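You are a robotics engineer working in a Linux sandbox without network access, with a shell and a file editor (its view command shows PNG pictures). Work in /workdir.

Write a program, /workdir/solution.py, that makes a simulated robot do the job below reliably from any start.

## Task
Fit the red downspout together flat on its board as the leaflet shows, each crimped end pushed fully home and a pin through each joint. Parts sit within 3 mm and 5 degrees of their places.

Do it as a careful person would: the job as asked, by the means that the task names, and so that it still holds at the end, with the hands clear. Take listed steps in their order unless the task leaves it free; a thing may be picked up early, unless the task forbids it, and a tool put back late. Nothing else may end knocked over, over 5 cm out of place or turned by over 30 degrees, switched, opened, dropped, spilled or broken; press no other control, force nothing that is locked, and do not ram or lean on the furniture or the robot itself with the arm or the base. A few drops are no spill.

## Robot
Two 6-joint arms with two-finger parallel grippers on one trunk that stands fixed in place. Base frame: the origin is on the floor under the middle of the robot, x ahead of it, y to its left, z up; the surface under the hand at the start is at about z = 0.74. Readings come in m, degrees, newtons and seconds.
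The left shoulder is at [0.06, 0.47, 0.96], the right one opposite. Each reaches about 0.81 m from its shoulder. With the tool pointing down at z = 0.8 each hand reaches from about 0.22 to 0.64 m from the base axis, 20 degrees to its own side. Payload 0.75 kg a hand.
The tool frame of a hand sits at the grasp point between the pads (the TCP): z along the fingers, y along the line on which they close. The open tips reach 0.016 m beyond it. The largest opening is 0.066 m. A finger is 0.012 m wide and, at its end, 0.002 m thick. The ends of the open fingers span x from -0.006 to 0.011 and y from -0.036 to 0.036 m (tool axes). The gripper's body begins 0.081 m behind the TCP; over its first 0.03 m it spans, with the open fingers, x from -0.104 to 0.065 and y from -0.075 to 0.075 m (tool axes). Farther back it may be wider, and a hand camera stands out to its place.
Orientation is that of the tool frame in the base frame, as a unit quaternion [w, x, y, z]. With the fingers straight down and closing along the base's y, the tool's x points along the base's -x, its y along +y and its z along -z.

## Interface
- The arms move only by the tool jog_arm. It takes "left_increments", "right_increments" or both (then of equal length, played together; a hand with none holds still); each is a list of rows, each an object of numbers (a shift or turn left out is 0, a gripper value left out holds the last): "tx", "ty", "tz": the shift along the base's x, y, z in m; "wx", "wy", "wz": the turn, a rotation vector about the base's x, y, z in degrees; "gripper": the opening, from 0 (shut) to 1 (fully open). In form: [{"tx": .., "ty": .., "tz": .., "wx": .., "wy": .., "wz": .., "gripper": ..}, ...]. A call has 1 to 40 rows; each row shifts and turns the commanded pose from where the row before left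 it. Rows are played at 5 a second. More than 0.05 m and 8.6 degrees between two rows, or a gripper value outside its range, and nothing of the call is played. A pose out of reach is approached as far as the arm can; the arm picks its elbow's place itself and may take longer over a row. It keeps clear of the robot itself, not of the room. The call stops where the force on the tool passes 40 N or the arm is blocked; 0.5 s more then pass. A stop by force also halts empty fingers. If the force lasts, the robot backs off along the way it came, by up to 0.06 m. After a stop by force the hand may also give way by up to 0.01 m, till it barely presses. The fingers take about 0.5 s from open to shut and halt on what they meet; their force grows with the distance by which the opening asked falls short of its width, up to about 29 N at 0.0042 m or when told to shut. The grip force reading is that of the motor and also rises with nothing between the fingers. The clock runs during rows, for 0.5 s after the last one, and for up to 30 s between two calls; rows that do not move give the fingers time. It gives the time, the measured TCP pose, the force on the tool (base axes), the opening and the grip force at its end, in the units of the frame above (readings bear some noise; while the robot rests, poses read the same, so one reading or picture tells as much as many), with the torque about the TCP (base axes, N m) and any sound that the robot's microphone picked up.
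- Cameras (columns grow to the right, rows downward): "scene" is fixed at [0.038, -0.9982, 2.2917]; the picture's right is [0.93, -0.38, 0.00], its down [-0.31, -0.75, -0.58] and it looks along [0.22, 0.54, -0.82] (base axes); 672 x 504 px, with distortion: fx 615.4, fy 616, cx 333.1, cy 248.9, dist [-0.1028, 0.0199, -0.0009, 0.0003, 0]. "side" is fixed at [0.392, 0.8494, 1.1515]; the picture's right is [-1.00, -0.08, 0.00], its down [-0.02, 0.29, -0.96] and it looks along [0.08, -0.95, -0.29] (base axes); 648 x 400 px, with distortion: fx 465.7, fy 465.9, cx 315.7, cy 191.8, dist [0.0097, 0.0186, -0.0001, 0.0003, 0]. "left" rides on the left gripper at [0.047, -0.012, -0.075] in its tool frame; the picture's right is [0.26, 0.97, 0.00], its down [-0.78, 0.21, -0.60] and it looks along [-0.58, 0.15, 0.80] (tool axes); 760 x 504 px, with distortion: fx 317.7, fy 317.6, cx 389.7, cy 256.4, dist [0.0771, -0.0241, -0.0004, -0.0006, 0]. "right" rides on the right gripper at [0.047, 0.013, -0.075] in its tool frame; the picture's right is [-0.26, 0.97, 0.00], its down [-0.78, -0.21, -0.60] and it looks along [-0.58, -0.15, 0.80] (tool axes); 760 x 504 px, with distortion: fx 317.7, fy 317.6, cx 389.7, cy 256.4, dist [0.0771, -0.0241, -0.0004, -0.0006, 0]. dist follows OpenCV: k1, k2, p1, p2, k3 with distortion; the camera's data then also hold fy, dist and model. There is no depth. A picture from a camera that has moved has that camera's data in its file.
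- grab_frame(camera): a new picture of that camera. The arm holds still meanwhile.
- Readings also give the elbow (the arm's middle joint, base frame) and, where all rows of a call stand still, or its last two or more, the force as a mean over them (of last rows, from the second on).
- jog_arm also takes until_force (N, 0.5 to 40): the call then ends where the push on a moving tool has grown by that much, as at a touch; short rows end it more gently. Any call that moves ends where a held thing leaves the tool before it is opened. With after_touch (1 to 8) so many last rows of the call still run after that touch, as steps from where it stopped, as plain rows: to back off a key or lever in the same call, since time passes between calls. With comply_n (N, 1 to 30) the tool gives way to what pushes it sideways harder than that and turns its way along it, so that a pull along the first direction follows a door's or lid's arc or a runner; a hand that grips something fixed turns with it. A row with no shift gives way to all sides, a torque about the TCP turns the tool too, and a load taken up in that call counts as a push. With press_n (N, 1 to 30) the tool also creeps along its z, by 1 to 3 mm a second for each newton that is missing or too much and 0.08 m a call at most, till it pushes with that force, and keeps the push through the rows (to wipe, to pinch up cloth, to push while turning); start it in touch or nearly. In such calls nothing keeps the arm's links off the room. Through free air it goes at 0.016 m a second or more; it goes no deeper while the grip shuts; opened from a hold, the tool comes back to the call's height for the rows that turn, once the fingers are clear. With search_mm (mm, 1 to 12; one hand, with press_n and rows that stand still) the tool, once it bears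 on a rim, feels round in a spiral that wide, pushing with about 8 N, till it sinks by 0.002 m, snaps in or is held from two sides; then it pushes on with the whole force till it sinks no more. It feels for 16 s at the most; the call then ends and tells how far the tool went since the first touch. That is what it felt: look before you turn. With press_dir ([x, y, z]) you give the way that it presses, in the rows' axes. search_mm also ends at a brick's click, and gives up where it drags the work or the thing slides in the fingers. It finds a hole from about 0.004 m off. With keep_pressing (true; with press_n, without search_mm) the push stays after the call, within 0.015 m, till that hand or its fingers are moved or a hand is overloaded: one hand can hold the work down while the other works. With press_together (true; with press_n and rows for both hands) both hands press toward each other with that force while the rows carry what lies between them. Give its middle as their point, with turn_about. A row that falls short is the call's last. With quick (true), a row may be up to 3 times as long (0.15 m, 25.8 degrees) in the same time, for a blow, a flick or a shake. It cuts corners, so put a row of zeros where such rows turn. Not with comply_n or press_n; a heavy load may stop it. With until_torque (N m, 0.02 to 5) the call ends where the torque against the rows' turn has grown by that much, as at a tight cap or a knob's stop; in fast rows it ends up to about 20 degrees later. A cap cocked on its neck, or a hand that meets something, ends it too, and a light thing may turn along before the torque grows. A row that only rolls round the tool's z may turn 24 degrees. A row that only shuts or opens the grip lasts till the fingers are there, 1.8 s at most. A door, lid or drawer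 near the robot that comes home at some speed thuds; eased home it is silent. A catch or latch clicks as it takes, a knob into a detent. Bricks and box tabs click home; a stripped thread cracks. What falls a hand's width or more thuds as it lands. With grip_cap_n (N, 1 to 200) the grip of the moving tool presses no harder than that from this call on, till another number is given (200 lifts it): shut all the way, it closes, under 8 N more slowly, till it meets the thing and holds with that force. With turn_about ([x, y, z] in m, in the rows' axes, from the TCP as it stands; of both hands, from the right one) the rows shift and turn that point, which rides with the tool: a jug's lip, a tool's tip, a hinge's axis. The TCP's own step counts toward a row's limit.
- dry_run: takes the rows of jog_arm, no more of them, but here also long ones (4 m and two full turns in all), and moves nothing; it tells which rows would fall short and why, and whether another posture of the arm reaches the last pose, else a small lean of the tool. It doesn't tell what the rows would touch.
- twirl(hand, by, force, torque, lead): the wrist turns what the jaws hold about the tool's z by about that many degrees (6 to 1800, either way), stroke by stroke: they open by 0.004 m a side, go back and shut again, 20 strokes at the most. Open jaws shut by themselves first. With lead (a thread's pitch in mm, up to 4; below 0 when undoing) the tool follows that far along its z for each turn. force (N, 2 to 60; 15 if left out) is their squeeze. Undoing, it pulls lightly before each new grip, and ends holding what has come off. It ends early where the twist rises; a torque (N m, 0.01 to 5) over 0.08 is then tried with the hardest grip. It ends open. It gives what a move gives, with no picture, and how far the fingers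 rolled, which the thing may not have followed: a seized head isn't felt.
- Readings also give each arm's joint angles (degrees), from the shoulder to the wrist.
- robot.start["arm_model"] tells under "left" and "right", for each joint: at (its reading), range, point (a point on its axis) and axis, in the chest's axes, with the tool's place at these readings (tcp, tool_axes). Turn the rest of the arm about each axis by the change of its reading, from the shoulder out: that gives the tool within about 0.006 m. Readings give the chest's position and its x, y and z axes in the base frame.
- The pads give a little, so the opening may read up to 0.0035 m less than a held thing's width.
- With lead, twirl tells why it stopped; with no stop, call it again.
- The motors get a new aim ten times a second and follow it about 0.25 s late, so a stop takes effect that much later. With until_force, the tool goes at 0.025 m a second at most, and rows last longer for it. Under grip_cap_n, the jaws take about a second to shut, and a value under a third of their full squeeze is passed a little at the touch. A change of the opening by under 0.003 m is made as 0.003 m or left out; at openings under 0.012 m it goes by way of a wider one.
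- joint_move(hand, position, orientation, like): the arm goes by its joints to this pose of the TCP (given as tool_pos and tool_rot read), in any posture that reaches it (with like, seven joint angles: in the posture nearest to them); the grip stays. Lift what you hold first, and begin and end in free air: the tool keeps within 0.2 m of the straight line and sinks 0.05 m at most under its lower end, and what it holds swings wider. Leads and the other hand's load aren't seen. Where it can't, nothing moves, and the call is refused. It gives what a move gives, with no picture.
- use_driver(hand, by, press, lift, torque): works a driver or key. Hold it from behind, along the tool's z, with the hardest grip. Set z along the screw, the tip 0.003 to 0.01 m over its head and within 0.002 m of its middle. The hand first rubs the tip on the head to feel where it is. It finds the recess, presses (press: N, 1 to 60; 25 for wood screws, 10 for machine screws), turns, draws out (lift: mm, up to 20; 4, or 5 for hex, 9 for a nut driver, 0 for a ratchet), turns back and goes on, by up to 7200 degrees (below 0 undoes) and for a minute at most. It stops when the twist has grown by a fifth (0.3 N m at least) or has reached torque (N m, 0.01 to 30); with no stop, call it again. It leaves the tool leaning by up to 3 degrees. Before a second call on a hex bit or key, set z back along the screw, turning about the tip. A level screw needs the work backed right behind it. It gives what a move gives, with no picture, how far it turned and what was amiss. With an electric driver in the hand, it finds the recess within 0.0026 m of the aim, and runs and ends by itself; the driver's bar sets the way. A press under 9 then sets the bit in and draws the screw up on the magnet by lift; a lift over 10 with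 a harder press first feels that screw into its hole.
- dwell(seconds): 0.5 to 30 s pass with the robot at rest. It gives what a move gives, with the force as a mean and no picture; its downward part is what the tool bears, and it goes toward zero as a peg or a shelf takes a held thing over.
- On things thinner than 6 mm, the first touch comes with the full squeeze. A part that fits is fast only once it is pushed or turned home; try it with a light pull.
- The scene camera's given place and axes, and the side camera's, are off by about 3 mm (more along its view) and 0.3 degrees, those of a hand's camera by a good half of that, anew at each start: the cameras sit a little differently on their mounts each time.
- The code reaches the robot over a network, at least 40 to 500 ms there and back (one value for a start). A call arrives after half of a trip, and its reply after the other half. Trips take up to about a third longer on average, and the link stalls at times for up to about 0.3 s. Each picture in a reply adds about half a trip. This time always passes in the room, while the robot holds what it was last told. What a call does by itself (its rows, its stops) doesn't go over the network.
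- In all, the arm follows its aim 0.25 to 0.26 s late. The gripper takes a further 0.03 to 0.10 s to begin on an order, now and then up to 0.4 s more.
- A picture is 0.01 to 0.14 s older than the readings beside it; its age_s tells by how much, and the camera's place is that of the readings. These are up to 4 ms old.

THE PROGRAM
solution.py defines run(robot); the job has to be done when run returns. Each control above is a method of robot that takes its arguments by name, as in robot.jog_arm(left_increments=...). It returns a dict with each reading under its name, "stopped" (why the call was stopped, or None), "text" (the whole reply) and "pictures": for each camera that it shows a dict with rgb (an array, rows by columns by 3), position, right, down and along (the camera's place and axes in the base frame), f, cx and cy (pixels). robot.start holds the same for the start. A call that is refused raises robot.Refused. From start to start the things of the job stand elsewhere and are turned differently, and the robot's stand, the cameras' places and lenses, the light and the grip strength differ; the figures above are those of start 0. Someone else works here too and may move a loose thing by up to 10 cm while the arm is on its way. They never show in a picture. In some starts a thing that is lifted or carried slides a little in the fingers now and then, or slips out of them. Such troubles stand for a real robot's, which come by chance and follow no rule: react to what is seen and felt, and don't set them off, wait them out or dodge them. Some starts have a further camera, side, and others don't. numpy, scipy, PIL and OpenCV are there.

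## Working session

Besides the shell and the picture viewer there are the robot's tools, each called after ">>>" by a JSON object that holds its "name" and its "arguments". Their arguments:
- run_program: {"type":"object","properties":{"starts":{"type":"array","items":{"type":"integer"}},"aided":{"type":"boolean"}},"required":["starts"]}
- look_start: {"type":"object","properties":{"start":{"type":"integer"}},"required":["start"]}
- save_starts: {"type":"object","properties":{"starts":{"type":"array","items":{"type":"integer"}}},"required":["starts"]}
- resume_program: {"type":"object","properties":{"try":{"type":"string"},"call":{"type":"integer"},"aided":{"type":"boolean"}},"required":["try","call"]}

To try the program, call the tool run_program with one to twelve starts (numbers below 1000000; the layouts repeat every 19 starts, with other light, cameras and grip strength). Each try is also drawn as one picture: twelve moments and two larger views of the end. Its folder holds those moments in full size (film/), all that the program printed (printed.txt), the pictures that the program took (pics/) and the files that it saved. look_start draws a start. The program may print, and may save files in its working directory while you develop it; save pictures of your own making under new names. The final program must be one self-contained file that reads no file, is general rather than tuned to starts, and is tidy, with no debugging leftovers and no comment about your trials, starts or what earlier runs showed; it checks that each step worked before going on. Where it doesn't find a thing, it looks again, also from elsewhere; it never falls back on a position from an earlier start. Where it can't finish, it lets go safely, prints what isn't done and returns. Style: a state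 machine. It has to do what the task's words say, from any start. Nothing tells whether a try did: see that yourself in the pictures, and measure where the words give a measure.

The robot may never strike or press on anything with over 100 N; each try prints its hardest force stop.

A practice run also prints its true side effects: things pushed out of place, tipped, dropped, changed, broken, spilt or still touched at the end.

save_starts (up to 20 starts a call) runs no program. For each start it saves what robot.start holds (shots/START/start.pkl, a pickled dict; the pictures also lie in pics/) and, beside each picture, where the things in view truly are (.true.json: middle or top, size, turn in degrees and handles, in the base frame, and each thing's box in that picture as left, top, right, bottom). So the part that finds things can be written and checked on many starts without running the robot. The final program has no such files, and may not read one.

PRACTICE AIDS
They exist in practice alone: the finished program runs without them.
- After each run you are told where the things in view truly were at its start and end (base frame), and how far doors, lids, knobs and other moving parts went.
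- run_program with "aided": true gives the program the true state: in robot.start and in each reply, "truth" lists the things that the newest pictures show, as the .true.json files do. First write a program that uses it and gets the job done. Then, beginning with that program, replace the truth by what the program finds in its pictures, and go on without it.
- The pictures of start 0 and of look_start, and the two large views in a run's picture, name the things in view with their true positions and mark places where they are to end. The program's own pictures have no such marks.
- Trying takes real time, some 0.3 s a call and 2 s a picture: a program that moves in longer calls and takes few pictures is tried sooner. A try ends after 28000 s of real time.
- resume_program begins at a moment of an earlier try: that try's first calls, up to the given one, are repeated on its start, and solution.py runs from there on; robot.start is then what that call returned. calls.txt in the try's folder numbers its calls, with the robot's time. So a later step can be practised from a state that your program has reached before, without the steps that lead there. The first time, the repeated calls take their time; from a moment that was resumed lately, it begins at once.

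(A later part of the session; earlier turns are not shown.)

```bash
cd /workdir; cat src/f_find.py
```

```text
# ---------------------------------------------------------------- finding things

def sweep(evidence, step, stamp, reach, yaws):
    """Lays a stamp (a function of points) on each cell at each yaw. Returns each cell's best score and yaw."""
    side = int(reach / step)
    points = grid([[-side * step] * 2, [(side + 0.5) * step] * 2], step, BOARD_Z + HALF_HEIGHT)
    best, turn = np.full(evidence.shape, -np.inf), np.zeros(evidence.shape)
    for yaw in yaws:
        score = cv2.filter2D(evidence.astype(np.float32), -1, stamp(points @ rot_z(yaw)).astype(np.float32),
                             borderType=cv2.BORDER_CONSTANT)
        turn[score > best] = yaw
        best = np.maximum(best, score)
    return best, turn


def peaks(score, turn, points, least, apart, most):
    """The best scores of a sweep, and their places."""
    found, score = [], score.copy()
    while len(found) < most and score.max() > least:
        cell = np.unravel_index(score.argmax(), score.shape)
        found.append((score[cell], np.r_[points[cell][:2], turn[cell]]))
        score[np.linalg.norm(points - points[cell], axis=-1) < apart] = -np.inf
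    return found


def soft(inside, step):
    return np.clip(inside / step + 0.5, 0, 1)


def find_board(views):
    step = 0.004
    points = grid(AREA, step, BOARD_Z)
    wood = sum(v.sample(v.wood, points) for v in views)
    other = sum(v.sample(v.open & ~v.wood, points) for v in views)
    evidence = (wood - other) / (wood + other + 0.5)
    swept = sweep(evidence * step**2, step, lambda p: soft((BOARD_HALF - np.abs(p[..., :2])).min(-1), step), 0.5, np.arange(-12, 12.1, 0.5))
    found = peaks(*swept, points, 1.5 * BOARD_HALF.prod(), 1, 1)
    return found[0][1] if found else None


def on_board(board, points):
    """How far points lie inside the board's edge."""
    return (BOARD_HALF - np.abs(to_local(board, points)[..., :2])).min(-1)


def grazing(part, place, origins, slopes):
    """How far rays pass by a part; slopes are their runs for a unit of height."""
    heights = np.linspace(BOARD_Z, TOP_Z, 21) + np.zeros((len(origins), 1))
    for _ in range(2):
        d = part.distance(origins[:, None] + (heights - origins[:, 2:])[..., None] * slopes[:, None], place)
        heights = np.take_along_axis(heights, d.argmin(1)[:, None], 1) + np.linspace(-0.003, 0.003, 7)
    return d.min(1)


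def find_hole(view, part, place):
    """Where a view shows the hole at a part's mouth, and how sharply, or None."""
    step, middle = 0.0004, part.hole(place)
    sight = view.place - middle
    pixel = np.linalg.norm(sight) / view.lens[0, 0]
    if sight[2] < 0.5 * np.linalg.norm(sight) or pixel > 0.0012:
        return None
    points = to_world(place, grid([[-0.014, -0.008], [0.0141, 0.0081]], step, HOLE_Z) + [HOLE_INSET, 0, 0])
    if view.sample(view.red, points).mean() < 0.4 or view.sample(np.ones(view.red.shape), points).min() < 1:
        return None
    patch = view.sample(view.rgb, points)
    ribs = np.median(patch, axis=0)
    dark = 1 - patch[..., 0] / (ribs[..., 0] + 1)
    wood = (patch[..., 1] - patch[..., 2] - ribs[..., 1] + ribs[..., 2]) / (ribs[..., 0] + 1) * 3
    odd = np.clip(np.maximum(dark, wood) / 0.5, 0, 1)
    x, y = np.mgrid[-13:14, -13:14] * step
    radius = np.hypot(x, y)
    disc = radius < HOLE_RADIUS
    ring = ((radius > HOLE_RADIUS + 0.001) & (radius < 0.0053)) * np.where(np.abs(x) < 0.002, 5, 1)     # a seam runs on sideways
    score = cv2.filter2D(odd, -1, disc / disc.sum() - ring / ring.sum(), borderType=cv2.BORDER_REPLICATE)[10:-10, 9:-9]
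    if score.max() < 0.45:
        return None
    spot = points[10:-10, 9:-9].reshape(-1, 3)[score.argmax()]
    weight = np.clip(odd - 0.3, 0, 0.4) * (np.linalg.norm(points - spot, axis=-1) < HOLE_RADIUS + 0.0015)
    spread = 0.0002 + 0.3 * pixel * (sight @ sight) / sight[2]**2
    return np.tensordot(weight, points, 2) / weight.sum(), spread


def fit_part(part, place, views, others, reach):
    """Fits a part to the red outlines and to its hole, from a place that is off by up to reach.

    Returns the place, the count of outline rays that it explains less those that it blocks, and the holes seen."""
    origins, slopes, pixels = (np.concatenate(a) for a in zip(*(v.outline() for v in views)))
    middle = to_world(place, np.r_[part.station(part.length / 2)[:2], BOARD_Z + HALF_HEIGHT])
    passing = origins + (middle[2] - origins[:, 2:]) * slopes - middle
    keep = np.flatnonzero(np.linalg.norm(np.cross(passing, slopes), axis=1) < 0.14 * np.linalg.norm(slopes, axis=1))
    keep = keep[grazing(part, place, origins[keep], slopes[keep]) < reach * 1.5 + 0.005]
    every = 1 + len(keep) // 500
    origins, slopes, pixels = origins[keep[::every]], slopes[keep[::every]], pixels[keep[::every]]
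    own = np.ones(len(origins), bool)
    for other in others:
        own &= np.abs(grazing(other, other.place, origins, slopes)) > 0.002
    blurred = 0.0003 + 0.7 * pixels * np.linalg.norm(origins - middle, axis=1)
    nudges, holes, prior = np.diag([0.0004, 0.0004, 0.3]), [], place
    trust = (0.0016 / reach)**2
    for stage, scale in enumerate(np.r_[np.geomspace(reach, 0.001, 6), 0.0005, 0.0005, 0.0005]):
        miss = grazing(part, place, origins, slopes)
        slope = np.stack([grazing(part, place + n, origins, slopes) - miss for n in nudges], 1)
        spread = np.maximum(blurred, scale)
        weight = own * (1 + (miss / spread / 2)**2)**-2
        weight *= min(1.0, 15 / (weight.sum() + 1e-9)) / spread**2
        normal = (slope.T * weight) @ slope + (trust + 0.002) * np.eye(3)
        pull = trust * (prior - place) / nudges.diagonal() - (slope.T * weight) @ miss
        if stage == 6 and not part.pinned:
            holes = [h for h in (find_hole(v, part, place) for v in views) if h]
            if holes:
                spots = np.array([spot for spot, _ in holes] + [part.hole(place)] * (len(holes) < 3))
                agreed = spots[np.linalg.norm(spots[:, None] - spots, axis=2).sum(1).argmin()]
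                holes = [h for h in holes if np.linalg.norm(h[0] - agreed) < 0.0015]
        for spot, spread in holes:
            slope = np.stack([part.hole(place + n) - part.hole(place) for n in nudges], 1)
            normal, pull = normal + slope.T @ slope / spread**2, pull + slope.T @ (spot - part.hole(place)) / spread**2
        place = place + nudges @ np.linalg.solve(normal, pull)
    miss = grazing(part, place, origins, slopes) / blurred
    return place, every * (np.exp(-miss**2 / 3) @ own - 2 * (miss < -3).sum()), len(holes)


def best_fit(part, guesses, views, others):
    """The place that the views bear out best, from some guesses, and whether the part can be there."""
    fits = [fit_part(part, guess, views, others, 0.014) for guess in guesses]
    place = max(fits, key=lambda fit: (1 + fit[2]) * fit[1])[0]
    place, merit, _ = fit_part(part, place, views, others, 0.005)
    return place, merit > 80 and redness_on_top(part, place, views)[0] > 0.8


def redness_on_top(part, place, views):
    """The share of a part's top that the views show red, and how many tops' worth of it they show."""
    points = to_world(place, part.points([-0.016, 0, 0.016], TOP_Z - 0.004, inset=0.005))[None]
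    red = sum(v.sample(v.red, points).mean() for v in views)
    bare = sum(v.sample(v.open & ~v.glare, points).mean() for v in views)
    return red / (red + bare + 1e-9), red + bare


def occupancy(views, board, known):
    """A map of the board: 1 where a part stands that is none of the known ones, -1 where nothing does."""
    points = grid(AREA, 0.004, TOP_Z - 0.004)
    red = sum(v.sample(v.red, points) for v in views)
    free = sum(np.max([v.sample(v.open & ~v.glare, points)] + [v.sample(v.wood, points - UP * z) for z in (0.03, 0.06)], 0)
               for v in views)
    taken = np.where(on_board(board, points) > -0.02, (red - 1.5 * free) / (red + 1.5 * free + 1), -0.5)
    for part in known:
        taken[part.distance(points - UP * HALF_HEIGHT) < 0.003] = -0.5
    return points, taken


def search_parts(missing, views, board, known):
    """Looks for parts all over the board; all their shapes compete for each red patch. Sets the places found."""
    points, taken = occupancy(views, board, known)
    rivals = []
    for part in {(p.length, p.bend): p for p in missing}.values():
        mouth = invert(part.station((part.length + CRIMP) / 2))

        def stamp(p):
            d = part.distance(p, mouth)
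            return ((d < 0) - 0.3 * ((d > 0.008) & (d < 0.016))) / (d < 0).sum()

        for _, middle in peaks(*sweep(taken, 0.004, stamp, 0.125, np.arange(0, 360, 6)), points, 0.2, 0.08, 7):
            for flip in (0,) if part.bend else (0, 180):
                place = fit_part(part, compose(middle + [0, 0, flip], mouth), views, known, 0.014)[0]
                place, merit, _ = fit_part(part, place, views, known, 0.005)
                if merit > 80 and redness_on_top(part, place, views)[0] > 0.7:
                    rivals.append((merit, part, place))
    placed = list(known)
    for _, shape, place in sorted(rivals, key=lambda r: -r[0]):
        core = to_world(place, shape.points([0], BOARD_Z + HALF_HEIGHT, inset=CRIMP + 0.005))
        alike = [p for p in missing if (p.length, p.bend) == (shape.length, shape.bend) and p not in placed]
        if alike and all(other.distance(core).min() > 0 for other in placed):
            alike[0].place = place
            placed.append(alike[0])


def pin_stamp(points):
    """What a lying pin adds to the board's yellowness: its body is orange, its shank and button are bright metal."""
    x, y = points[..., 0], np.abs(points[..., 1])
    body = soft(-box_distance(np.abs(x) - PIN_BODY / 2, y - PIN_RADIUS), 0.001)
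    around = soft(-box_distance(np.abs(x) - PIN_BODY / 2 - 0.004, y - PIN_RADIUS - 0.005), 0.001) - body
    metal = soft(np.minimum(x + PIN_BODY / 2 + PIN_BUTTON, PIN_BODY / 2 + PIN_SHANK - 0.002 - x), 0.001) * soft(0.002 - y, 0.001)
    return (body - 0.5 * around - 3 * metal * (1 - body)) / body.sum()


def hidden(view, spot, parts):
    """Whether a part, or a pin that stands in it, is between a camera and a spot on the board."""
    line = spot + np.outer(np.linspace(0, TOP_Z + 0.03 - spot[2], 30), (view.place - spot) / (view.place - spot)[2])
    return any(p.distance(line).min() < 0.002 or p.pinned and p.pin_distance(line).min() < 0.012 for p in parts)


def pin_evidence(views, points, parts):
    """The yellowness that the views show round a spot on the board, the nearer ones counting more."""
    total, weights = 0.0, np.full(points.shape[:2], 1e-6)
    middle = points.reshape(-1, 3).mean(0)
    for view in views:
        sight = view.place - middle
        weight = view.sample(view.lit, points) * (sight[2] / (sight @ sight) * 0.2)**3
        if weight.any() and not hidden(view, middle, parts):
            total, weights = total + weight * np.clip(view.sample(view.yellowness, points) / 0.3, -1, 1), weights + weight
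    return total / (weights + 0.02 * weights.max())


def fit_pin(views, spot, reach, parts):
    """The merit and place of the pin that the views show within reach of a spot, or None."""
    patch = grid([spot[:2] - reach - 0.027, spot[:2] + reach + 0.027], 0.0006, PIN_Z)
    near = norm(patch[..., :2] - spot[:2]) < reach
    score, turn = sweep(pin_evidence(views, patch, parts), 0.0006, pin_stamp, 0.026, np.arange(0, 360, 3))
    return next(iter(peaks(np.where(near, score, 0), turn, patch, 0.74, 1, 1)), None)


def find_pins(views, board, parts):
    """Places of the lying pins that the views show, the surest first."""
    points = grid(AREA, 0.002, PIN_Z)
    orange = sum(v.sample(v.orange, points) for v in views)
    share = blur(orange / (orange + sum(v.sample(v.wood & ~v.orange, points) for v in views) + 0.2), 2)
    share[on_board(board, points) < 0] = 0
    found = filter(None, (fit_pin(views, spot, 0.009, parts) for _, spot in peaks(share, share * 0, points, 0.3, 0.018, 14)))
    places = []
    for _, place in sorted(found, key=lambda pin: -pin[0]):
        if all(norm(place[:2] - other[:2]) > 0.012 for other in places):
            places.append(place)
    return places


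def astray(view, pin, parts):
    """Whether a view shows wood where much of a pin's body should lie."""
    body = to_world(pin.place, [[[x, y, PIN_Z] for x in (-0.008, 0, 0.008) for y in (-0.004, 0, 0.004)]])
    sight = view.place - body[0, 4]
    if norm(sight) > 0.33 or sight[2] < 0.6 * norm(sight) or hidden(view, body[0, 4], parts):
        return False
    return view.sample(view.wood & ~view.orange, body).mean() > 0.4 and view.sample(view.lit, body).min() > 0.9


def at_odds(view, board, parts):
    """Whether a view shows red on the board where no part is known, or wood where one is."""
    points = grid(AREA, 0.008, BOARD_Z).reshape(-1, 3)
    points = points[(on_board(board, points) > 0) & (norm(points - view.place) < 2 * (view.place[2] - BOARD_Z))]
    points = points[view.sample(erode(view.red, 5), points[None])[0] > 0.99] if len(points) else points
    slopes = (points - view.place) / (BOARD_Z - view.place[2])
    stray = np.min([grazing(part, part.place, points, slopes) for part in parts], 0) > 0.01
    tops = [to_world(part.place, part.points([-0.012, 0, 0.012], TOP_Z - 0.004, inset=0.01))[None] for part in parts]
    wood = erode(view.wood & ~view.orange, 5)
    return stray.sum() > 12 or any(view.sample(wood, top).mean() > 0.2 for top in tops)


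def slide_in_hand(view, body, axis):
    """How far a view shows a held pin shifted along its axis, or NaN. Its body and axis are given in the tool's axes."""
    p, r = view.arm.true_pose(view.q)
    s, shifts = np.arange(-0.025, 0.03, 0.0005), np.arange(-0.008, 0.0081, 0.0005)
    orange = view.sample(view.orange, (p + (body + np.outer(s, axis)) @ r.T)[None])[0]
    off = np.abs(s - shifts[:, None] - 0.0006) - PIN_BODY / 2
    inner, metal = (off < 0) * 1.0, ((off > 0) & (off < 0.004)) * 1.0
    score = inner @ orange / inner.sum(1) - metal @ orange / metal.sum(1)
    return shifts[score > score.max() - 0.02].mean() if score.max() > 0.5 else np.nan


def pin_stands(view, part):
    """Whether a view shows a pin standing in a part's hole; None if that is out of sight."""
    sight = view.place - part.hole()
    points = grid([part.hole()[:2] - 0.012, part.hole()[:2] + 0.0121], 0.001, TOP_Z + 0.013)
    if sight[2] < 0.5 * norm(sight) or norm(sight) > 0.36 or view.sample(view.red | view.lit | view.orange, points).mean() < 0.65:
        return None
    near = norm(points[..., :2] - part.hole()[:2]) < 0.008
    return blur(view.sample(view.orange, points), 2)[near].max() > 0.7


def gap_in_view(view, mouth):
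    """The width of the dark line that a view shows before a part's mouth; None if that is out of sight."""
    step, sight = 0.0003, view.place - to_world(mouth.place, [0, 0, TOP_Z])
    points = to_world(mouth.place, grid([[-0.011, -0.014], [0.0081, 0.0141]], step, TOP_Z - 0.0005))
    if sight[2] < 0.55 * norm(sight) or norm(sight) > 0.3 or view.sample(view.red | view.lit, points[[0, -1]]).mean() < 0.95:
        return None
    patch = view.sample(view.rgb[..., 0], points)
    level = np.minimum(np.median(patch[:12], axis=0), np.median(patch[-12:], axis=0))
    dark = np.median(1 - patch / (level + 1), axis=1)
    return np.clip(dark[10:-10] - 0.04, 0, None).sum() * step / 0.55
```

```bash
cd /workdir; cat src/g_plan.py src/i_route.py
```

```text
# ---------------------------------------------------------------- what is where

ANCHOR = 3                                                  # the long pipe, on which the leaflet builds
STEPS = [(2, 3), (1, 2), (0, 1), (4, 3), (5, 4)]            # the leaflet's order: a part, and the one it is fitted to
PIN_ORDER = [4, 3, 2, 1, 5]                                 # parts whose mouths take a pin, the far ones first
LINE_UP = CRIMP + 0.012                                     # how far from home a part is set down before it is pushed in


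class World:
    """The board and the things on it."""

    def __init__(self, board, things):
        self.board, self.things = board, list(things)

    def without(self, *gone):
        return World(self.board, [t for t in self.things if t not in gone])

    def plus(self, *more):
        return World(self.board, self.things + list(more))

    def clearance(self, points):
        """How far points stay from the things, from the rack and from the clutter round the board."""
        p = to_local(self.board, points)
        beside = (np.abs(p[..., :2] - RACK_PLACE[:2]) - RACK_HALF).max(-1)
        d = box_distance(beside, p[..., 2] - BOARD_Z - RACK_HEIGHT)
        inside = np.minimum(BOARD_HALF[0] - p[..., 0], BOARD_HALF[1] - np.abs(p[..., 1]))
        d = np.minimum(d, np.minimum(box_distance(inside + 0.03, p[..., 2] - BOARD_Z - 0.06), BOARD_HALF[0] + 0.1 - p[..., 0]))
        for thing in self.things:
            near = norm(points[..., :2] - to_world(thing.place, thing.middle)[:2]) < thing.reach + 0.07
            near &= points[..., 2] < TOP_Z + 0.1
            if near.any():
                d[near] = np.minimum(d[near], thing.distance(points[near]))
                if thing.pinned:
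                    d[near] = np.minimum(d[near], thing.pin_distance(points[near]))
        return d

    def room(self, thing, places, lift=0.0):
        """How far a thing stays from all others at each of some places."""
        places = np.atleast_2d(places)
        points = thing.hull @ rot_z(-places[:, 2]) + np.c_[places[:, :2], np.full(len(places), lift)][:, None]
        return self.clearance(points).min(1)

    def holds(self, thing, place):
        """How far a thing lies inside the board's edge."""
        return on_board(self.board, to_world(place, thing.hull)).min()


def home(parts, moving, fixed, back=0.0, place=None):
    """Where a part lies when it is fitted to its neighbour (at place, if given), or back from there."""
    place = parts[fixed].place if place is None else place
    if moving < fixed:
        return compose(compose(place, [-back, 0, 0]), invert(parts[moving].station(parts[moving].length)))
    return compose(compose(place, parts[fixed].station(parts[fixed].length)), [back, 0, 0])


def seam(parts, moving, fixed):
    """How the mouth of a joint stands to the shoulder of its crimp: gap, offset and kink."""
    crimp, mouth = parts[min(moving, fixed)], parts[max(moving, fixed)]
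    return relative(compose(crimp.place, crimp.station(crimp.length)), mouth.place)


def assembly(parts, anchor):
    """The parts as they will lie round the long pipe at this place, and as they are lined up before."""
    places, lined_up = {ANCHOR: anchor}, []
    for moving, fixed in STEPS:
        places[moving] = home(parts, moving, fixed, place=places[fixed])
        lined_up.append(parts[moving].at(home(parts, moving, fixed, LINE_UP, places[fixed])))
    return [part.at(places[i]) for i, part in enumerate(parts)], lined_up


# ---------------------------------------------------------------- grasps

PIN_PLAY = 0.015                        # by how much the fingers open wider than a pin
PIN_OPENING = 2 * PIN_RADIUS + PIN_PLAY
FINGERTIP = np.array([[-0.003, 0, 0.016], [0.009, 0, 0.016]])
CARRY_LIFTS = (0.028, 0.105)            # over pins and rack, and over pipes


def hand_shape(hand, pose, opening):
    """Spheres that hold the hand with a small margin, in some poses: centres, radii and the count of the fingers' spheres."""
    depth, across, outer, side = combinations([0, 0.15, 0.33, 0.55, 0.78, 1], [0, 0.5, 1], [0, 1], [-1, 1])
    low, high = FINGERTIP[0, 0] - 0.023 * depth, FINGERTIP[1, 0] + 0.017 * depth
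    fingers = np.c_[low + (high - low) * across, side * outer * (0.003 + 0.022 * depth), 0.016 - 0.076 * depth, 0.003 + 0.001 * depth]
    body = [[0, y, -0.092, 0.033] for y in np.linspace(-0.052, 0.052, 5)] + [[0, 0, z, 0.043] for z in (-0.13, -0.165, -0.2)]
    cameras = [[0.055, -0.013 * hand.sign, -0.085, 0.02], [-0.045, 0, -0.125, 0.03],
               [-0.08, -0.008, -0.113, 0.033], [-0.08, 0.008, -0.113, 0.033]]
    shape = np.r_[fingers, body, cameras, hand.load]
    spread = np.outer(np.r_[side, np.zeros(len(shape) - len(side))], [0, 0.5, 0])
    centres = shape[:, :3] + np.asarray(opening)[..., None, None] * spread
    return pose[0][..., None, :] + centres @ np.swapaxes(pose[1], -1, -2), shape[:, 3], len(fingers)


def hand_room(hand, pose, opening, world):
    """How far the hand stays from everything, in each of some poses; only the fingers may touch the board."""
    points, radii, fingers = hand_shape(hand, pose, opening)
    over_board = (points[..., fingers:, 2] - radii[fingers:]).min(-1) - BOARD_Z
    return np.minimum((world.clearance(points) - radii).min(-1), over_board)


def pose_cost(hand, poses, opening, world):
    """For rows of poses that the hand passes in turn: a cost that grows near limits and things, infinite if it cannot."""
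    q = hand.joints(poses)
    leeway = np.where(np.abs(np.diff(q, axis=1)).max((1, 2), initial=0) < 40, hand.leeway(q).min(1), -1)
    room = np.full(len(q), -1.0)
    good = leeway > 0
    opening = np.broadcast_to(opening, len(q))[good, None]
    room[good] = hand_room(hand, (poses[0][good], poses[1][good]), opening, world).min(1, initial=1)
    return np.where(room > 0, 1.5 * np.exp(-np.abs(leeway) / 3) + 2 * np.exp(-np.abs(room) / 0.005), np.inf)


def tool_poses(grasp, places, lifts):
    """The tool's poses for each of some grasps (rows) of a thing at some places and lifts (columns)."""
    places, lifts = np.broadcast_arrays(np.atleast_2d(places), np.reshape(lifts, (-1, 1)))
    turn = rot_z(places[:, 2])
    return apply(turn, grasp[0][:, None]) + np.c_[places[:, :2], lifts[:, 0]], turn @ grasp[1][:, None]


class Grasps:
    """The ways in which a hand can hold a thing, with their costs. A twist is by how much the fingers turn it as they shut."""

    def __init__(self, position, rotation, cost, lean, twist, width, opening):
        self.pose = position, rotation
        self.cost, self.lean, self.twist, self.width, self.opening = np.broadcast_arrays(cost, lean, twist, width, opening)

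    def columns(self):
        return (*self.pose, self.cost, self.lean, self.twist, self.width, self.opening)

    def __getitem__(self, pick):
        return Grasps(*(column[pick] for column in self.columns()))

    def __add__(self, more):
        return Grasps(*map(np.concatenate, zip(self.columns(), more.columns())))

    def taking(self):
        """The tool's poses before the fingers shut."""
        turn = rot_z(self.twist)
        return apply(turn, self.pose[0]), turn @ self.pose[1]


def part_grasps(hand, part):
    """Across the straight stretches, the tool leaning along the pipe."""
    stretch = [0.012, 0.022, BEND_END + 0.011] if part.bend else np.linspace(0.014, part.length - 0.014, int(part.length / 0.02))
    s, lean, roll, z = combinations(stretch, [0, -12, 12, -25, 25, -35, 35, -45, 45, -53, 53, -61, 61], [0, 180], [0.056, 0.063])
    stations = np.array([part.station(a) for a in s])
    pose = np.c_[stations[:, :2], BOARD_Z + z], attitude(stations[:, 2], lean, roll)
    cost = norm(stations[:, :2] - part.middle[:2]) * 12 + np.abs(lean) / 60 + (z - 0.056) * 60
    points, radii, fingers = hand_shape(hand, pose, 2 * HALF_WIDTH)
    d = part.distance(points, np.zeros(3))
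    fits = (d[:, :fingers].min(1) > -0.0008) & ((d - radii)[:, fingers:].min(1) > 0)
    return Grasps(*pose, cost, lean, 0, 2 * HALF_WIDTH, FULL_OPENING)[fits]


def body_grasps(leans, rolls, tilts, twists, plays):
    """Across a pin's body with a fingertip on the board, the tool leaning along the pin and tilted to its side."""
    lean, roll, tilt, twist, play = combinations(leans, rolls, tilts, twists, plays)
    r = rot(0, tilt) @ attitude(0, lean, roll)
    corners = FINGERTIP @ np.swapaxes(r, 1, 2)
    lowest = corners[np.arange(len(r)), corners[..., 2].argmin(1)]
    ahead = np.where(lean == 0, lowest[:, 0] - corners[..., 0].mean(1), -0.002 * np.sign(lean)) - 0.002 * (lean > 0)
    height = BOARD_Z + np.abs(np.sin(np.radians(tilt))) * 0.0095
    position = np.c_[ahead, (PIN_Z - height) * np.tan(np.radians(tilt)), height] - lowest
    cost = np.abs(lean) / 80 + np.abs(tilt) / 10 + np.abs(twist) / 16 + (PIN_PLAY - play) * 120
    width = 2 * PIN_RADIUS
    return Grasps(position, r, cost, lean, twist, width, width + play)[play > 0.006 + np.abs(twist) * 0.0002]


def end_grasps(leans, rolls, twists, plays):
    """From a pin's button to its tip, the tool leaning across the pin."""
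    lean, roll, twist, play = combinations(leans, rolls, twists, plays)
    r = attitude(90, lean, roll)
    corners = FINGERTIP @ np.swapaxes(r, 1, 2)
    slant, middle = np.radians(lean), corners.mean(1)
    ahead = (PIN_RADIUS - middle[:, 2] + corners[..., 2].min(1)) * np.tan(slant)
    position = np.c_[0 * lean + (PIN_SHANK - PIN_BUTTON) / 2, ahead - middle[:, 1], BOARD_Z - corners[..., 2].min(1)]
    length = PIN_BUTTON + PIN_BODY + PIN_SHANK
    cost = 0.9 + np.abs(lean) / 80 + np.abs(twist) / 10 + (PIN_PLAY - play) * 120
    return Grasps(position, r, cost, lean, twist, length, length + play)


PIN_LEANS = [0, -12, 12, -25, 25, -37, 37, -48, 48]
PIN_GRASPS = (body_grasps(PIN_LEANS, [0, 180], [0, -10, 10, -20, 20], [0, -14, 14, -28, 28], [PIN_PLAY, 0.009])
              + end_grasps(PIN_LEANS, [0, 180], [0, -8, 8], [PIN_PLAY, 0.009]))
DRIVING_GRASPS = body_grasps([35, 30, 42], [180], [0], [0, -10, 10], [PIN_PLAY])     # the tip stands out on the camera's side
DRIVING_GRASPS.cost = np.abs(DRIVING_GRASPS.lean - 35) / 15 + np.abs(DRIVING_GRASPS.twist) / 12


def grasps_of(hand, thing):
    return PIN_GRASPS if isinstance(thing, Pin) else part_grasps(hand, thing)


def reach_cost(hand, thing, place, grasps, world, taking=True):
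    """What it costs to come down round a thing at a place with the open hand, for each grasp."""
    poses = tool_poses(grasps.taking() if taking else grasps.pose, place, np.array([0, 0.5, 1]) * thing.hover)
    return pose_cost(hand, poses, grasps.opening, world)


# ---------------------------------------------------------------- routes and viewpoints

CEILING = TOP_Z + 0.04                  # over it nothing stands on the board


def headroom(hand, pose, opening):
    points, radii, _ = hand_shape(hand, pose, opening)
    return (points[..., 2] - radii).min(-1) - CEILING


def between(a, b, count):
    return a[..., None, :] + (b - a)[..., None, :] * np.linspace(0, 1, count)[:, None]


def exits(hand, q, world):
    """Joint angles over the ceiling between which and q the hand can move directly, with what each costs."""
    p, r = hand.true_pose(q)
    rise = max(0.0, -headroom(hand, (p, r), hand.opening))
    ways = np.array([UP, -r[:, 2] / max(-r[2, 2], 0.3), UP + 0.5 * np.r_[-r[:2, 2], 0], UP + 0.3 * r[:, 1], UP - 0.3 * r[:, 1]])
    shifts = np.concatenate([ways * (rise + more) for more in (0.012, 0.05)])
    lifted = [q - np.array([0, a, 0, 0, -a * keep, 0]) for a in (0, 5, 10, 16, 24) for keep in (0, 1)]
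    ends = np.r_[hand.joints((p + shifts, r + np.zeros((len(shifts), 1, 1)))), lifted]
    ends = ends[hand.leeway(ends) > min(0, hand.leeway(q)) - 0.5]
    ends = ends[headroom(hand, hand.true_pose(ends), hand.opening) > 0]
    room = hand_room(hand, hand.true_pose(between(q, ends, 10)), hand.opening, world)
    wanted = np.minimum(0.02, np.minimum(room[:, :1], 0.02) + np.linspace(0, 0.02, 10))
    return ends, 0.005 * np.abs(ends - q).max(1) + 100 * np.maximum(0, wanted - room).max(1)


def route(hand, goal, world):
    """Joint angles by which the hand swings to goal: out from among the things, over them, and in again."""
    (outs, out_cost), (ins, in_cost) = exits(hand, hand.goal, world), exits(hand, goal, world)
    for pair in np.argsort((out_cost[:, None] + in_cost).ravel()):
        a, b = outs[pair // len(ins)], ins[pair % len(ins)]
        poses = hand.true_pose(between(a, b, 16))
        if headroom(hand, poses, hand.opening).min() > -0.002 and hand_room(hand, poses, hand.opening, world).min() > 0.008:
            stops = [hand.goal, a, b, goal]
            return [q for last, q in zip(stops, stops[1:]) if np.abs(q - last).max() > 0.01] or [goal]
    raise Trouble(f'the {hand.side} hand has no free way')


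def in_sight(hand, poses, spots):
    """How well the hand's camera shows each of some spots past the open fingers, in each of some poses."""
    sights = spots - (poses[0] + apply(poses[1], hand.mount[0]))[:, None]
    c = sights @ poses[1] @ hand.mount[1]
    x, y = np.abs(c[..., 0]) / np.maximum(c[..., 2], 1e-3), c[..., 1] / np.maximum(c[..., 2], 1e-3)
    free = (y > -0.7) & ((y < -0.35) & (x < 0.9) | (y < -0.02) & (x < 0.25))
    far = norm(sights)
    return free * np.minimum(1, 0.19 / far)**2 * (sights[..., 2] / far)**2


def viewpoints(hand, spots, weights, world, count):
    """Joint angles for up to count pictures, from different sides, that together show some spots best."""
    middle = weights @ spots / weights.sum()
    aims = [middle] + [(middle + spots[k]) / 2 for k in ((spots - middle)[:, :2] @ along(np.arange(0, 360, 90))[:, :2].T).argmax(0)]
    yaw, lean, roll, far, aim = combinations(heading(middle - hand.shoulder) + np.array([-35, 0, 35]), [-18, 0, 18, 35, 50],
                                             range(-150, 180, 30), [0.17, 0.22, 0.28], range(len(aims)))
    r = attitude(yaw, lean, roll)
    sight = r @ hand.mount[1] @ [0, -0.43, 0.9]
    p = np.array(aims)[aim.astype(int)] - sight * far[:, None] - r @ hand.mount[0]
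    q = hand.joints((p, r))
    good = np.flatnonzero(hand.leeway(q) > 3)
    good = good[headroom(hand, (p[good], r[good]), FULL_OPENING) > 0.003]
    good = good[hand_room(hand, (p[good], r[good]), FULL_OPENING, world) > 0.03]
    q, sight, shown = q[good], sight[good], in_sight(hand, (p[good], r[good]), spots)
    chosen, seen, fresh, last = [], 0.0, np.ones(len(q), bool), hand.goal
    while len(chosen) < count and fresh.any():
        score = np.sqrt(seen + shown) @ weights / weights.sum() - 0.0006 * np.abs(q - last).max(1)
        k = np.where(fresh, score, -np.inf).argmax()
        chosen.append(q[k])
        seen, last = seen + shown[k], q[k]
        fresh &= sight @ sight[k] < np.cos(np.radians(14))
    return chosen
```

```bash
cd /workdir; cat src/h_moves.py
```

```text
# ---------------------------------------------------------------- planning

class Carry:
    """A hand takes a thing and brings it through some places, at a lift."""

    def __init__(self, hand, thing, grasp, places, lift, cost):
        self.hand, self.thing, self.grasp, self.places, self.lift, self.cost = hand, thing, grasp, places, lift, cost

    def passes(self, world):
        """Whether the move is clear of the things of a world."""
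        ends = [reach_cost(self.hand, self.thing, self.places[0], self.grasp, world, False),
                reach_cost(self.hand, self.thing, self.places[-1], self.grasp, world, False),
                pose_cost(self.hand, tool_poses(self.grasp.pose, self.places, self.lift), self.grasp.width, world)]
        return np.isfinite(ends).all() and world.room(self.thing, self.places, self.lift).min() > 0.008


def track(thing, stops):
    """Places a few centimetres or degrees apart, on which a thing's middle goes straight from stop to stop."""
    middles = [compose(stop, thing.middle) for stop in stops]
    places = [stops[0]]
    for a, b in zip(middles, middles[1:]):
        count = 1 + int(max(norm(b[:2] - a[:2]) / 0.015, abs(b[2] - a[2]) / 8))
        places += [compose(a + (b - a) * (k + 1) / count, -thing.middle) for k in range(count)]
    return np.array(places)


def tracks(thing, start, goal, world):
    """Ways for a thing between two places that are clear of all others, with their lifts and costs, the low ones first."""
    turn = wrap(goal[2] - start[2])
    ends = [np.r_[goal[:2], start[2] + t] for t in (turn, turn - 360 * np.sign(turn)) if abs(t) < 250]
    margin = min(0.012, world.room(thing, [start, goal], CARRY_LIFTS[0]).min() - 0.001)
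    a, b = to_world(start, thing.middle), to_world(goal, thing.middle)
    detours = sorted(itertools.product([0.5, 0.15, 0.85], [0, -0.04, 0.04, -0.08, 0.08, -0.13, 0.13], [0, -0.06, 0.06], [0.5, 0, 1]),
                     key=lambda d: np.hypot(d[1], d[2]))
    for lift, extra, ways in ((CARRY_LIFTS[0], 0, detours), (CARRY_LIFTS[1], 3, detours[:1])):
        for end in ends:
            found = 0
            for share, dx, dy, turned in ways:
                via = compose(a + (b - a) * share + [dx, dy, start[2] + (end[2] - start[2]) * turned], -thing.middle)
                places = track(thing, [start, via, end])
                if world.room(thing, places, lift).min() > margin and min(
                        on_board(world.board, compose(p, thing.middle)) for p in places) > 0.02:
                    yield places, lift, extra + 5 * np.hypot(dx, dy)
                    found += 1
                    if found == 4:
                        break


def plan_carry(hands, thing, goal, world, taking=None):
    """The best way to bring a thing to a goal in one grasp, or None. taking keeps each hand's costs at the start."""
    world, taking, best = world.without(thing), {} if taking is None else taking, None
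    usable = []
    for hand in hands if world.room(thing, thing.place) > -0.004 else ():       # not while it sticks in another part
        if hand not in taking:
            grasps = grasps_of(hand, thing)
            cost = grasps.cost + reach_cost(hand, thing, thing.place, grasps, world)
            taking[hand] = grasps[np.isfinite(cost)], cost[np.isfinite(cost)]
        grasps, cost = taking[hand]
        cost = cost + reach_cost(hand, thing, goal, grasps, world, False)
        order = np.argsort(cost)[:min(12, np.isfinite(cost).sum())]
        if len(order):
            usable.append((hand, grasps[order], cost[order]))
    for places, lift, extra in tracks(thing, thing.place, goal, world) if usable else ():
        if best and best.cost < extra + 1 + min(cost[0] for _, _, cost in usable):
            break
        for hand, grasps, cost in usable:
            total = extra + cost + 0.5 * pose_cost(hand, tool_poses(grasps.pose, places, lift), grasps.width, world)
            k = total.argmin()
            if total[k] < (best.cost if best else np.inf):
                best = Carry(hand, thing, grasps[[k]], places, lift, total[k])
    return best


def plan_push(hands, part, start, goal, world, crimp_first):
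    """The best way to slide a part into a joint, or None. The fingers guide it best on the stretch that goes first."""
    world, best = world.without(part), None
    leading = along(part.station(part.length * crimp_first)[2])
    for hand in hands:
        grasps = part_grasps(hand, part)
        cost = grasps.cost + 4 * np.abs(grasps.pose[1][..., 1] @ leading)
        cost += reach_cost(hand, part, start, grasps, world) + reach_cost(hand, part, goal, grasps, world)
        if cost.min() < (best.cost if best else np.inf):
            best = Carry(hand, part, grasps[[cost.argmin()]], np.array([start, goal]), 0.0, cost.min())
    return best


def free_places(thing, world, reserved, yaw):
    """Places where a thing can be put aside, clear of the reserved things too; those near it and near the yaw first."""
    x, y, turn = combinations(np.arange(-0.14, 0.13, 0.025), np.arange(-0.4, 0.41, 0.025), np.arange(0, 360, 20))
    middles = to_world(world.board, np.c_[x, y, turn])
    places = middles - np.c_[apply(rot_z(turn), thing.middle)[:, :2], 0 * turn]
    far = norm(middles[:, :2] - to_world(thing.place, thing.middle)[:2])
    places = places[np.argsort(far + np.abs(wrap(turn - yaw)) * 0.0005)]
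    world = world.without(thing).plus(*reserved)
    tight = []
    for some in np.array_split(places, 40):
        room = world.room(thing, some)
        tight += [place for place in some[(room > 0.014) & (room <= 0.028)]]
        yield from (place for place in some[room > 0.028] if world.holds(thing, place) > 0.015)
    yield from (place for place in tight if world.holds(thing, place) > 0.005)


def plan_aside(hands, thing, world, reserved, suits, yaw=None, tries=250):
    """A move of a thing to a free place that suits, or None."""
    taking, best, left = {}, None, tries
    for place in free_places(thing, world, reserved, thing.place[2] if yaw is None else yaw):
        if len(taking) == len(hands) and not any(len(cost) for _, cost in taking.values()) or left <= 0:
            break
        left -= 0.1
        worth = suits(place)
        if np.isfinite(worth):
            move = plan_carry(hands, thing, place, world, taking)
            left -= 1
            if move and (best is None or move.cost + worth < best[0]):
                best, left = (move.cost + worth, move), min(left, 8)


def plan_fetch(hands, thing, goal, world):
    """A move that brings a thing to a goal, or to a place from which a second move does. None if there is none."""
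    move = plan_carry(hands, thing, goal, world)
    rest = world.without(thing)
    giving = [(hand, grasps_of(hand, thing)) for hand in hands]
    giving = [(hand, grasps[np.isfinite(reach_cost(hand, thing, goal, grasps, rest, False))]) for hand, grasps in giving]
    if move and move.lift == CARRY_LIFTS[0] or not any(len(grasps.cost) for _, grasps in giving):
        return move

    def suits(place):
        if not any(np.isfinite(reach_cost(hand, thing, place, grasps, rest)).any() for hand, grasps in giving):
            return np.inf
        onward = plan_carry(hands, thing.at(place), goal, rest)
        return onward.cost if onward else np.inf

    return move or plan_aside(hands, thing, world, [], suits, goal[2])


def pin_poses(grasp, hole, yaws, depths):
    """The tool's poses with a pin in this grasp upright over a hole, for each yaw (rows) and depth of its tip (columns)."""
    upright = rot_z(np.asarray(yaws, float))[:, None] @ rot_y(90) @ rot(0, 180)
    tip = hole - UP * np.reshape(depths, (-1, 1))
    return tip + upright @ (grasp[0] - [PIN_BODY / 2 + PIN_SHANK, 0, PIN_Z]), upright @ grasp[1] + np.zeros((len(tip), 1, 1))


def plan_drive(hand, part, grasp, world):
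    """The cost and yaw of the best way to push a pin in this grasp into a part's hole."""
    yaws = np.arange(0, 360, 6)
    poses = pin_poses(grasp, part.hole(), yaws, [PIN_SHANK - 0.003, 0, -0.035])
    cost = pose_cost(hand, poses, PIN_OPENING, world) + np.nan_to_num(hand.joints(poses)[:, 1, 4]) / 25
    return cost.min(), yaws[cost.argmin()]


def drive_costs(hand, part, world):
    """What pinning a part's hole costs in each of the driving grasps."""
    costs = {lean: plan_drive(hand, part, (p, r), world)[0] for lean, p, r in zip(DRIVING_GRASPS.lean, *DRIVING_GRASPS.pose)}
    return DRIVING_GRASPS.cost + [costs[lean] for lean in DRIVING_GRASPS.lean]


class Planner:
    """Decides on the next move from where the things are."""

    def __init__(self, hands, board, parts, pins):
        self.hands, self.parts, self.pins = hands, parts, pins
        self.world = World(board, parts + pins)

    def joined(self, moving, fixed):
        """Whether the crimp is in its mouth, or the two are lined up for it."""
        gap, offset, kink = seam(self.parts, moving, fixed)
        return -0.006 < gap < LINE_UP + 0.02 and abs(offset) < 0.004 + 0.2 * max(0, gap - CRIMP) and abs(kink) < 7

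    def fitted(self, moving, fixed):
        return self.joined(moving, fixed) and seam(self.parts, moving, fixed)[0] < CRIMP - 0.005

    def built(self):
        """The steps that are done as far as a crimp in its mouth."""
        return list(itertools.takewhile(lambda step: self.fitted(*step), STEPS))

    def loose(self):
        fast = [ANCHOR] + [moving for moving, _ in self.built()]
        return [part for i, part in enumerate(self.parts) if i not in fast] + self.pins

    def workable(self, anchor):
        """Whether the downspout fits on the board round the long pipe at this place, with its joints and holes in reach."""
        final, lined_up = assembly(self.parts, anchor)
        bare = World(self.world.board, [])
        if any(bare.holds(p, p.place) < 0.002 or bare.room(p, p.place) < 0.003 for p in final + lined_up):
            return False
        pushes = (plan_push(self.hands, p, p.place, final[i].place, bare, i < ANCHOR) for p, (i, _) in zip(lined_up, STEPS))
        holes = (min(drive_costs(hand, final[i], bare).min() for hand in self.hands) for i in PIN_ORDER)
        return all(pushes) and all(np.isfinite(cost) for cost in holes)

    def site(self, thing):
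        """The parts, lined up and fitted, that go in before a thing is needed."""
        final, lined_up = assembly(self.parts, self.parts[ANCHOR].place)
        order = [moving for moving, _ in STEPS]
        count = next((k for k, i in enumerate(order) if self.parts[i] is thing), len(order))
        return [final[i] for i in [ANCHOR] + order[:count]] + lined_up[len(self.built()):count]

    def making_way(self, plan, thing, depth=2):
        """The first move of a plan (a function of the world), or else a move of something that is in its way."""
        moves = plan(self.world)
        if moves or not depth:
            return moves and moves[0]
        loose = [t for t in self.loose() if t is not thing]
        moves = plan(self.world.without(*loose))
        for other in loose if moves else ():
            if any(not m.passes(World(self.world.board, [other])) for m in moves):
                move = self.put_aside(other, moves, depth - 1)
                if move:
                    return move
        return None

    def put_aside(self, thing, moves=(), depth=1, hands=None, dearest=np.inf):
        """A move that takes a thing off the site and out of the way of some moves; a pin is laid ready for use."""
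        reserved = self.site(thing) + [m.thing.at(m.places[-1]) for m in moves]
        later = self.world.without(thing, *self.parts).plus(*reserved)

        def suits(place):
            if not all(m.passes(World(self.world.board, [thing.at(place)])) for m in moves):
                return np.inf
            if isinstance(thing, Part):
                return min(reach_cost(h, thing, place, part_grasps(h, thing), later).min() for h in self.hands)
            costs = np.array([reach_cost(h, thing, place, DRIVING_GRASPS[[0]], later).min() for h in hands or self.hands])
            return costs.min() + 0.7 * np.isinf(costs).sum() if costs.min() < 1.5 else np.inf

        def plan(world):
            move = plan_aside(self.hands, thing, world, reserved, suits)
            return [move] if move and move.cost < dearest else None

        return self.making_way(plan, thing, depth)

    def lay_anchor(self):
        """A move of the long pipe towards a place where the downspout can be built."""
        pipe = self.parts[ANCHOR]
        x, y = combinations(np.arange(0.135, 0.07, -0.01), np.arange(-0.02, 0.12, 0.02))
        places = [compose(self.world.board, [a, b, -90]) for a, b in zip(x, y)]
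        bare = World(self.world.board, [pipe])
        for goal in sorted(places, key=lambda p: norm(p[:2] - pipe.place[:2])):
            if plan_push(self.hands, pipe, goal, goal, bare, True) and self.workable(goal):
                def plan(world):
                    move = plan_fetch(self.hands, pipe, goal, world) if world.without(pipe).room(pipe, goal) > 0.008 else None
                    return move and [move]

                move = self.making_way(plan, pipe)
                if move:
                    return move
        return None

    def clear_pin(self):
        """A move for a pin that lies where the downspout is built, or that would be harder to take once it is."""
        final, lined_up = assembly(self.parts, self.parts[ANCHOR].place)
        coming = [final[moving] for moving, _ in STEPS[len(self.built()):]] + lined_up[len(self.built()):]
        done = World(self.world.board, final)
        for pin in self.pins:
            later = min((PIN_GRASPS.cost + reach_cost(hand, pin, pin.place, PIN_GRASPS, done)).min() for hand in self.hands)
            if min(part.distance(to_world(pin.place, pin.hull)).min() for part in coming) < 0.008:
                later = np.inf
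            for depth in (0, 1) if later > 3 else (0,) if later > 1.2 else ():
                move = self.put_aside(pin, depth=depth, dearest=later - 0.5)
                if move:
                    return move
        return None

    def fit(self, moving, fixed):
        """The next move towards fitting a part: a Carry without lift pushes it home."""
        part, goal = self.parts[moving], home(self.parts, moving, fixed)
        start = part.place if self.joined(moving, fixed) else home(self.parts, moving, fixed, LINE_UP)
        swept = np.concatenate([to_world(place, part.hull) for place in track(part, [start, np.r_[goal[:2], start[2]]])])
        swept = swept[self.parts[fixed].distance(swept) > 0.004]

        def plan(world):
            others = World(world.board, [t for t in self.loose() if t in world.things and t is not part])
            push = plan_push(self.hands, part, start, goal, world, moving < fixed)
            if not push or others.clearance(swept).min() < 0.006:
                return None
            if start is part.place:
                return [push]
            fetch = plan_fetch(self.hands, part, start, world)
            return fetch and [fetch, push]

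        return self.making_way(plan, part)

    def pin(self, index):
        """For a part's hole: a hand, a pin and a grasp to drive it with, or else a move that lays a pin ready."""
        part, best = self.parts[index], (np.inf, None)
        drives = {hand: drive_costs(hand, part, self.world) for hand in self.hands}
        for (hand, drive), pin in itertools.product(drives.items(), self.pins):
            cost = drive + reach_cost(hand, pin, pin.place, DRIVING_GRASPS, self.world.without(pin))
            if cost.min() < best[0]:
                best = cost.min(), (hand, pin, DRIVING_GRASPS[[cost.argmin()]])
        able = sorted((hand for hand in self.hands if np.isfinite(drives[hand].min())), key=lambda h: drives[h].min())
        if not able or best[0] < drives[able[0]].min() + 2.5:
            return best[1]
        pins = sorted(self.pins, key=lambda pin: norm(pin.place[:2] - able[0].shoulder[:2]))
        move = next(filter(None, (self.put_aside(pin, hands=able[:1]) for pin in pins)), best[1])
        return move or next(filter(None, (self.put_aside(pin) for pin in pins)), None)
```

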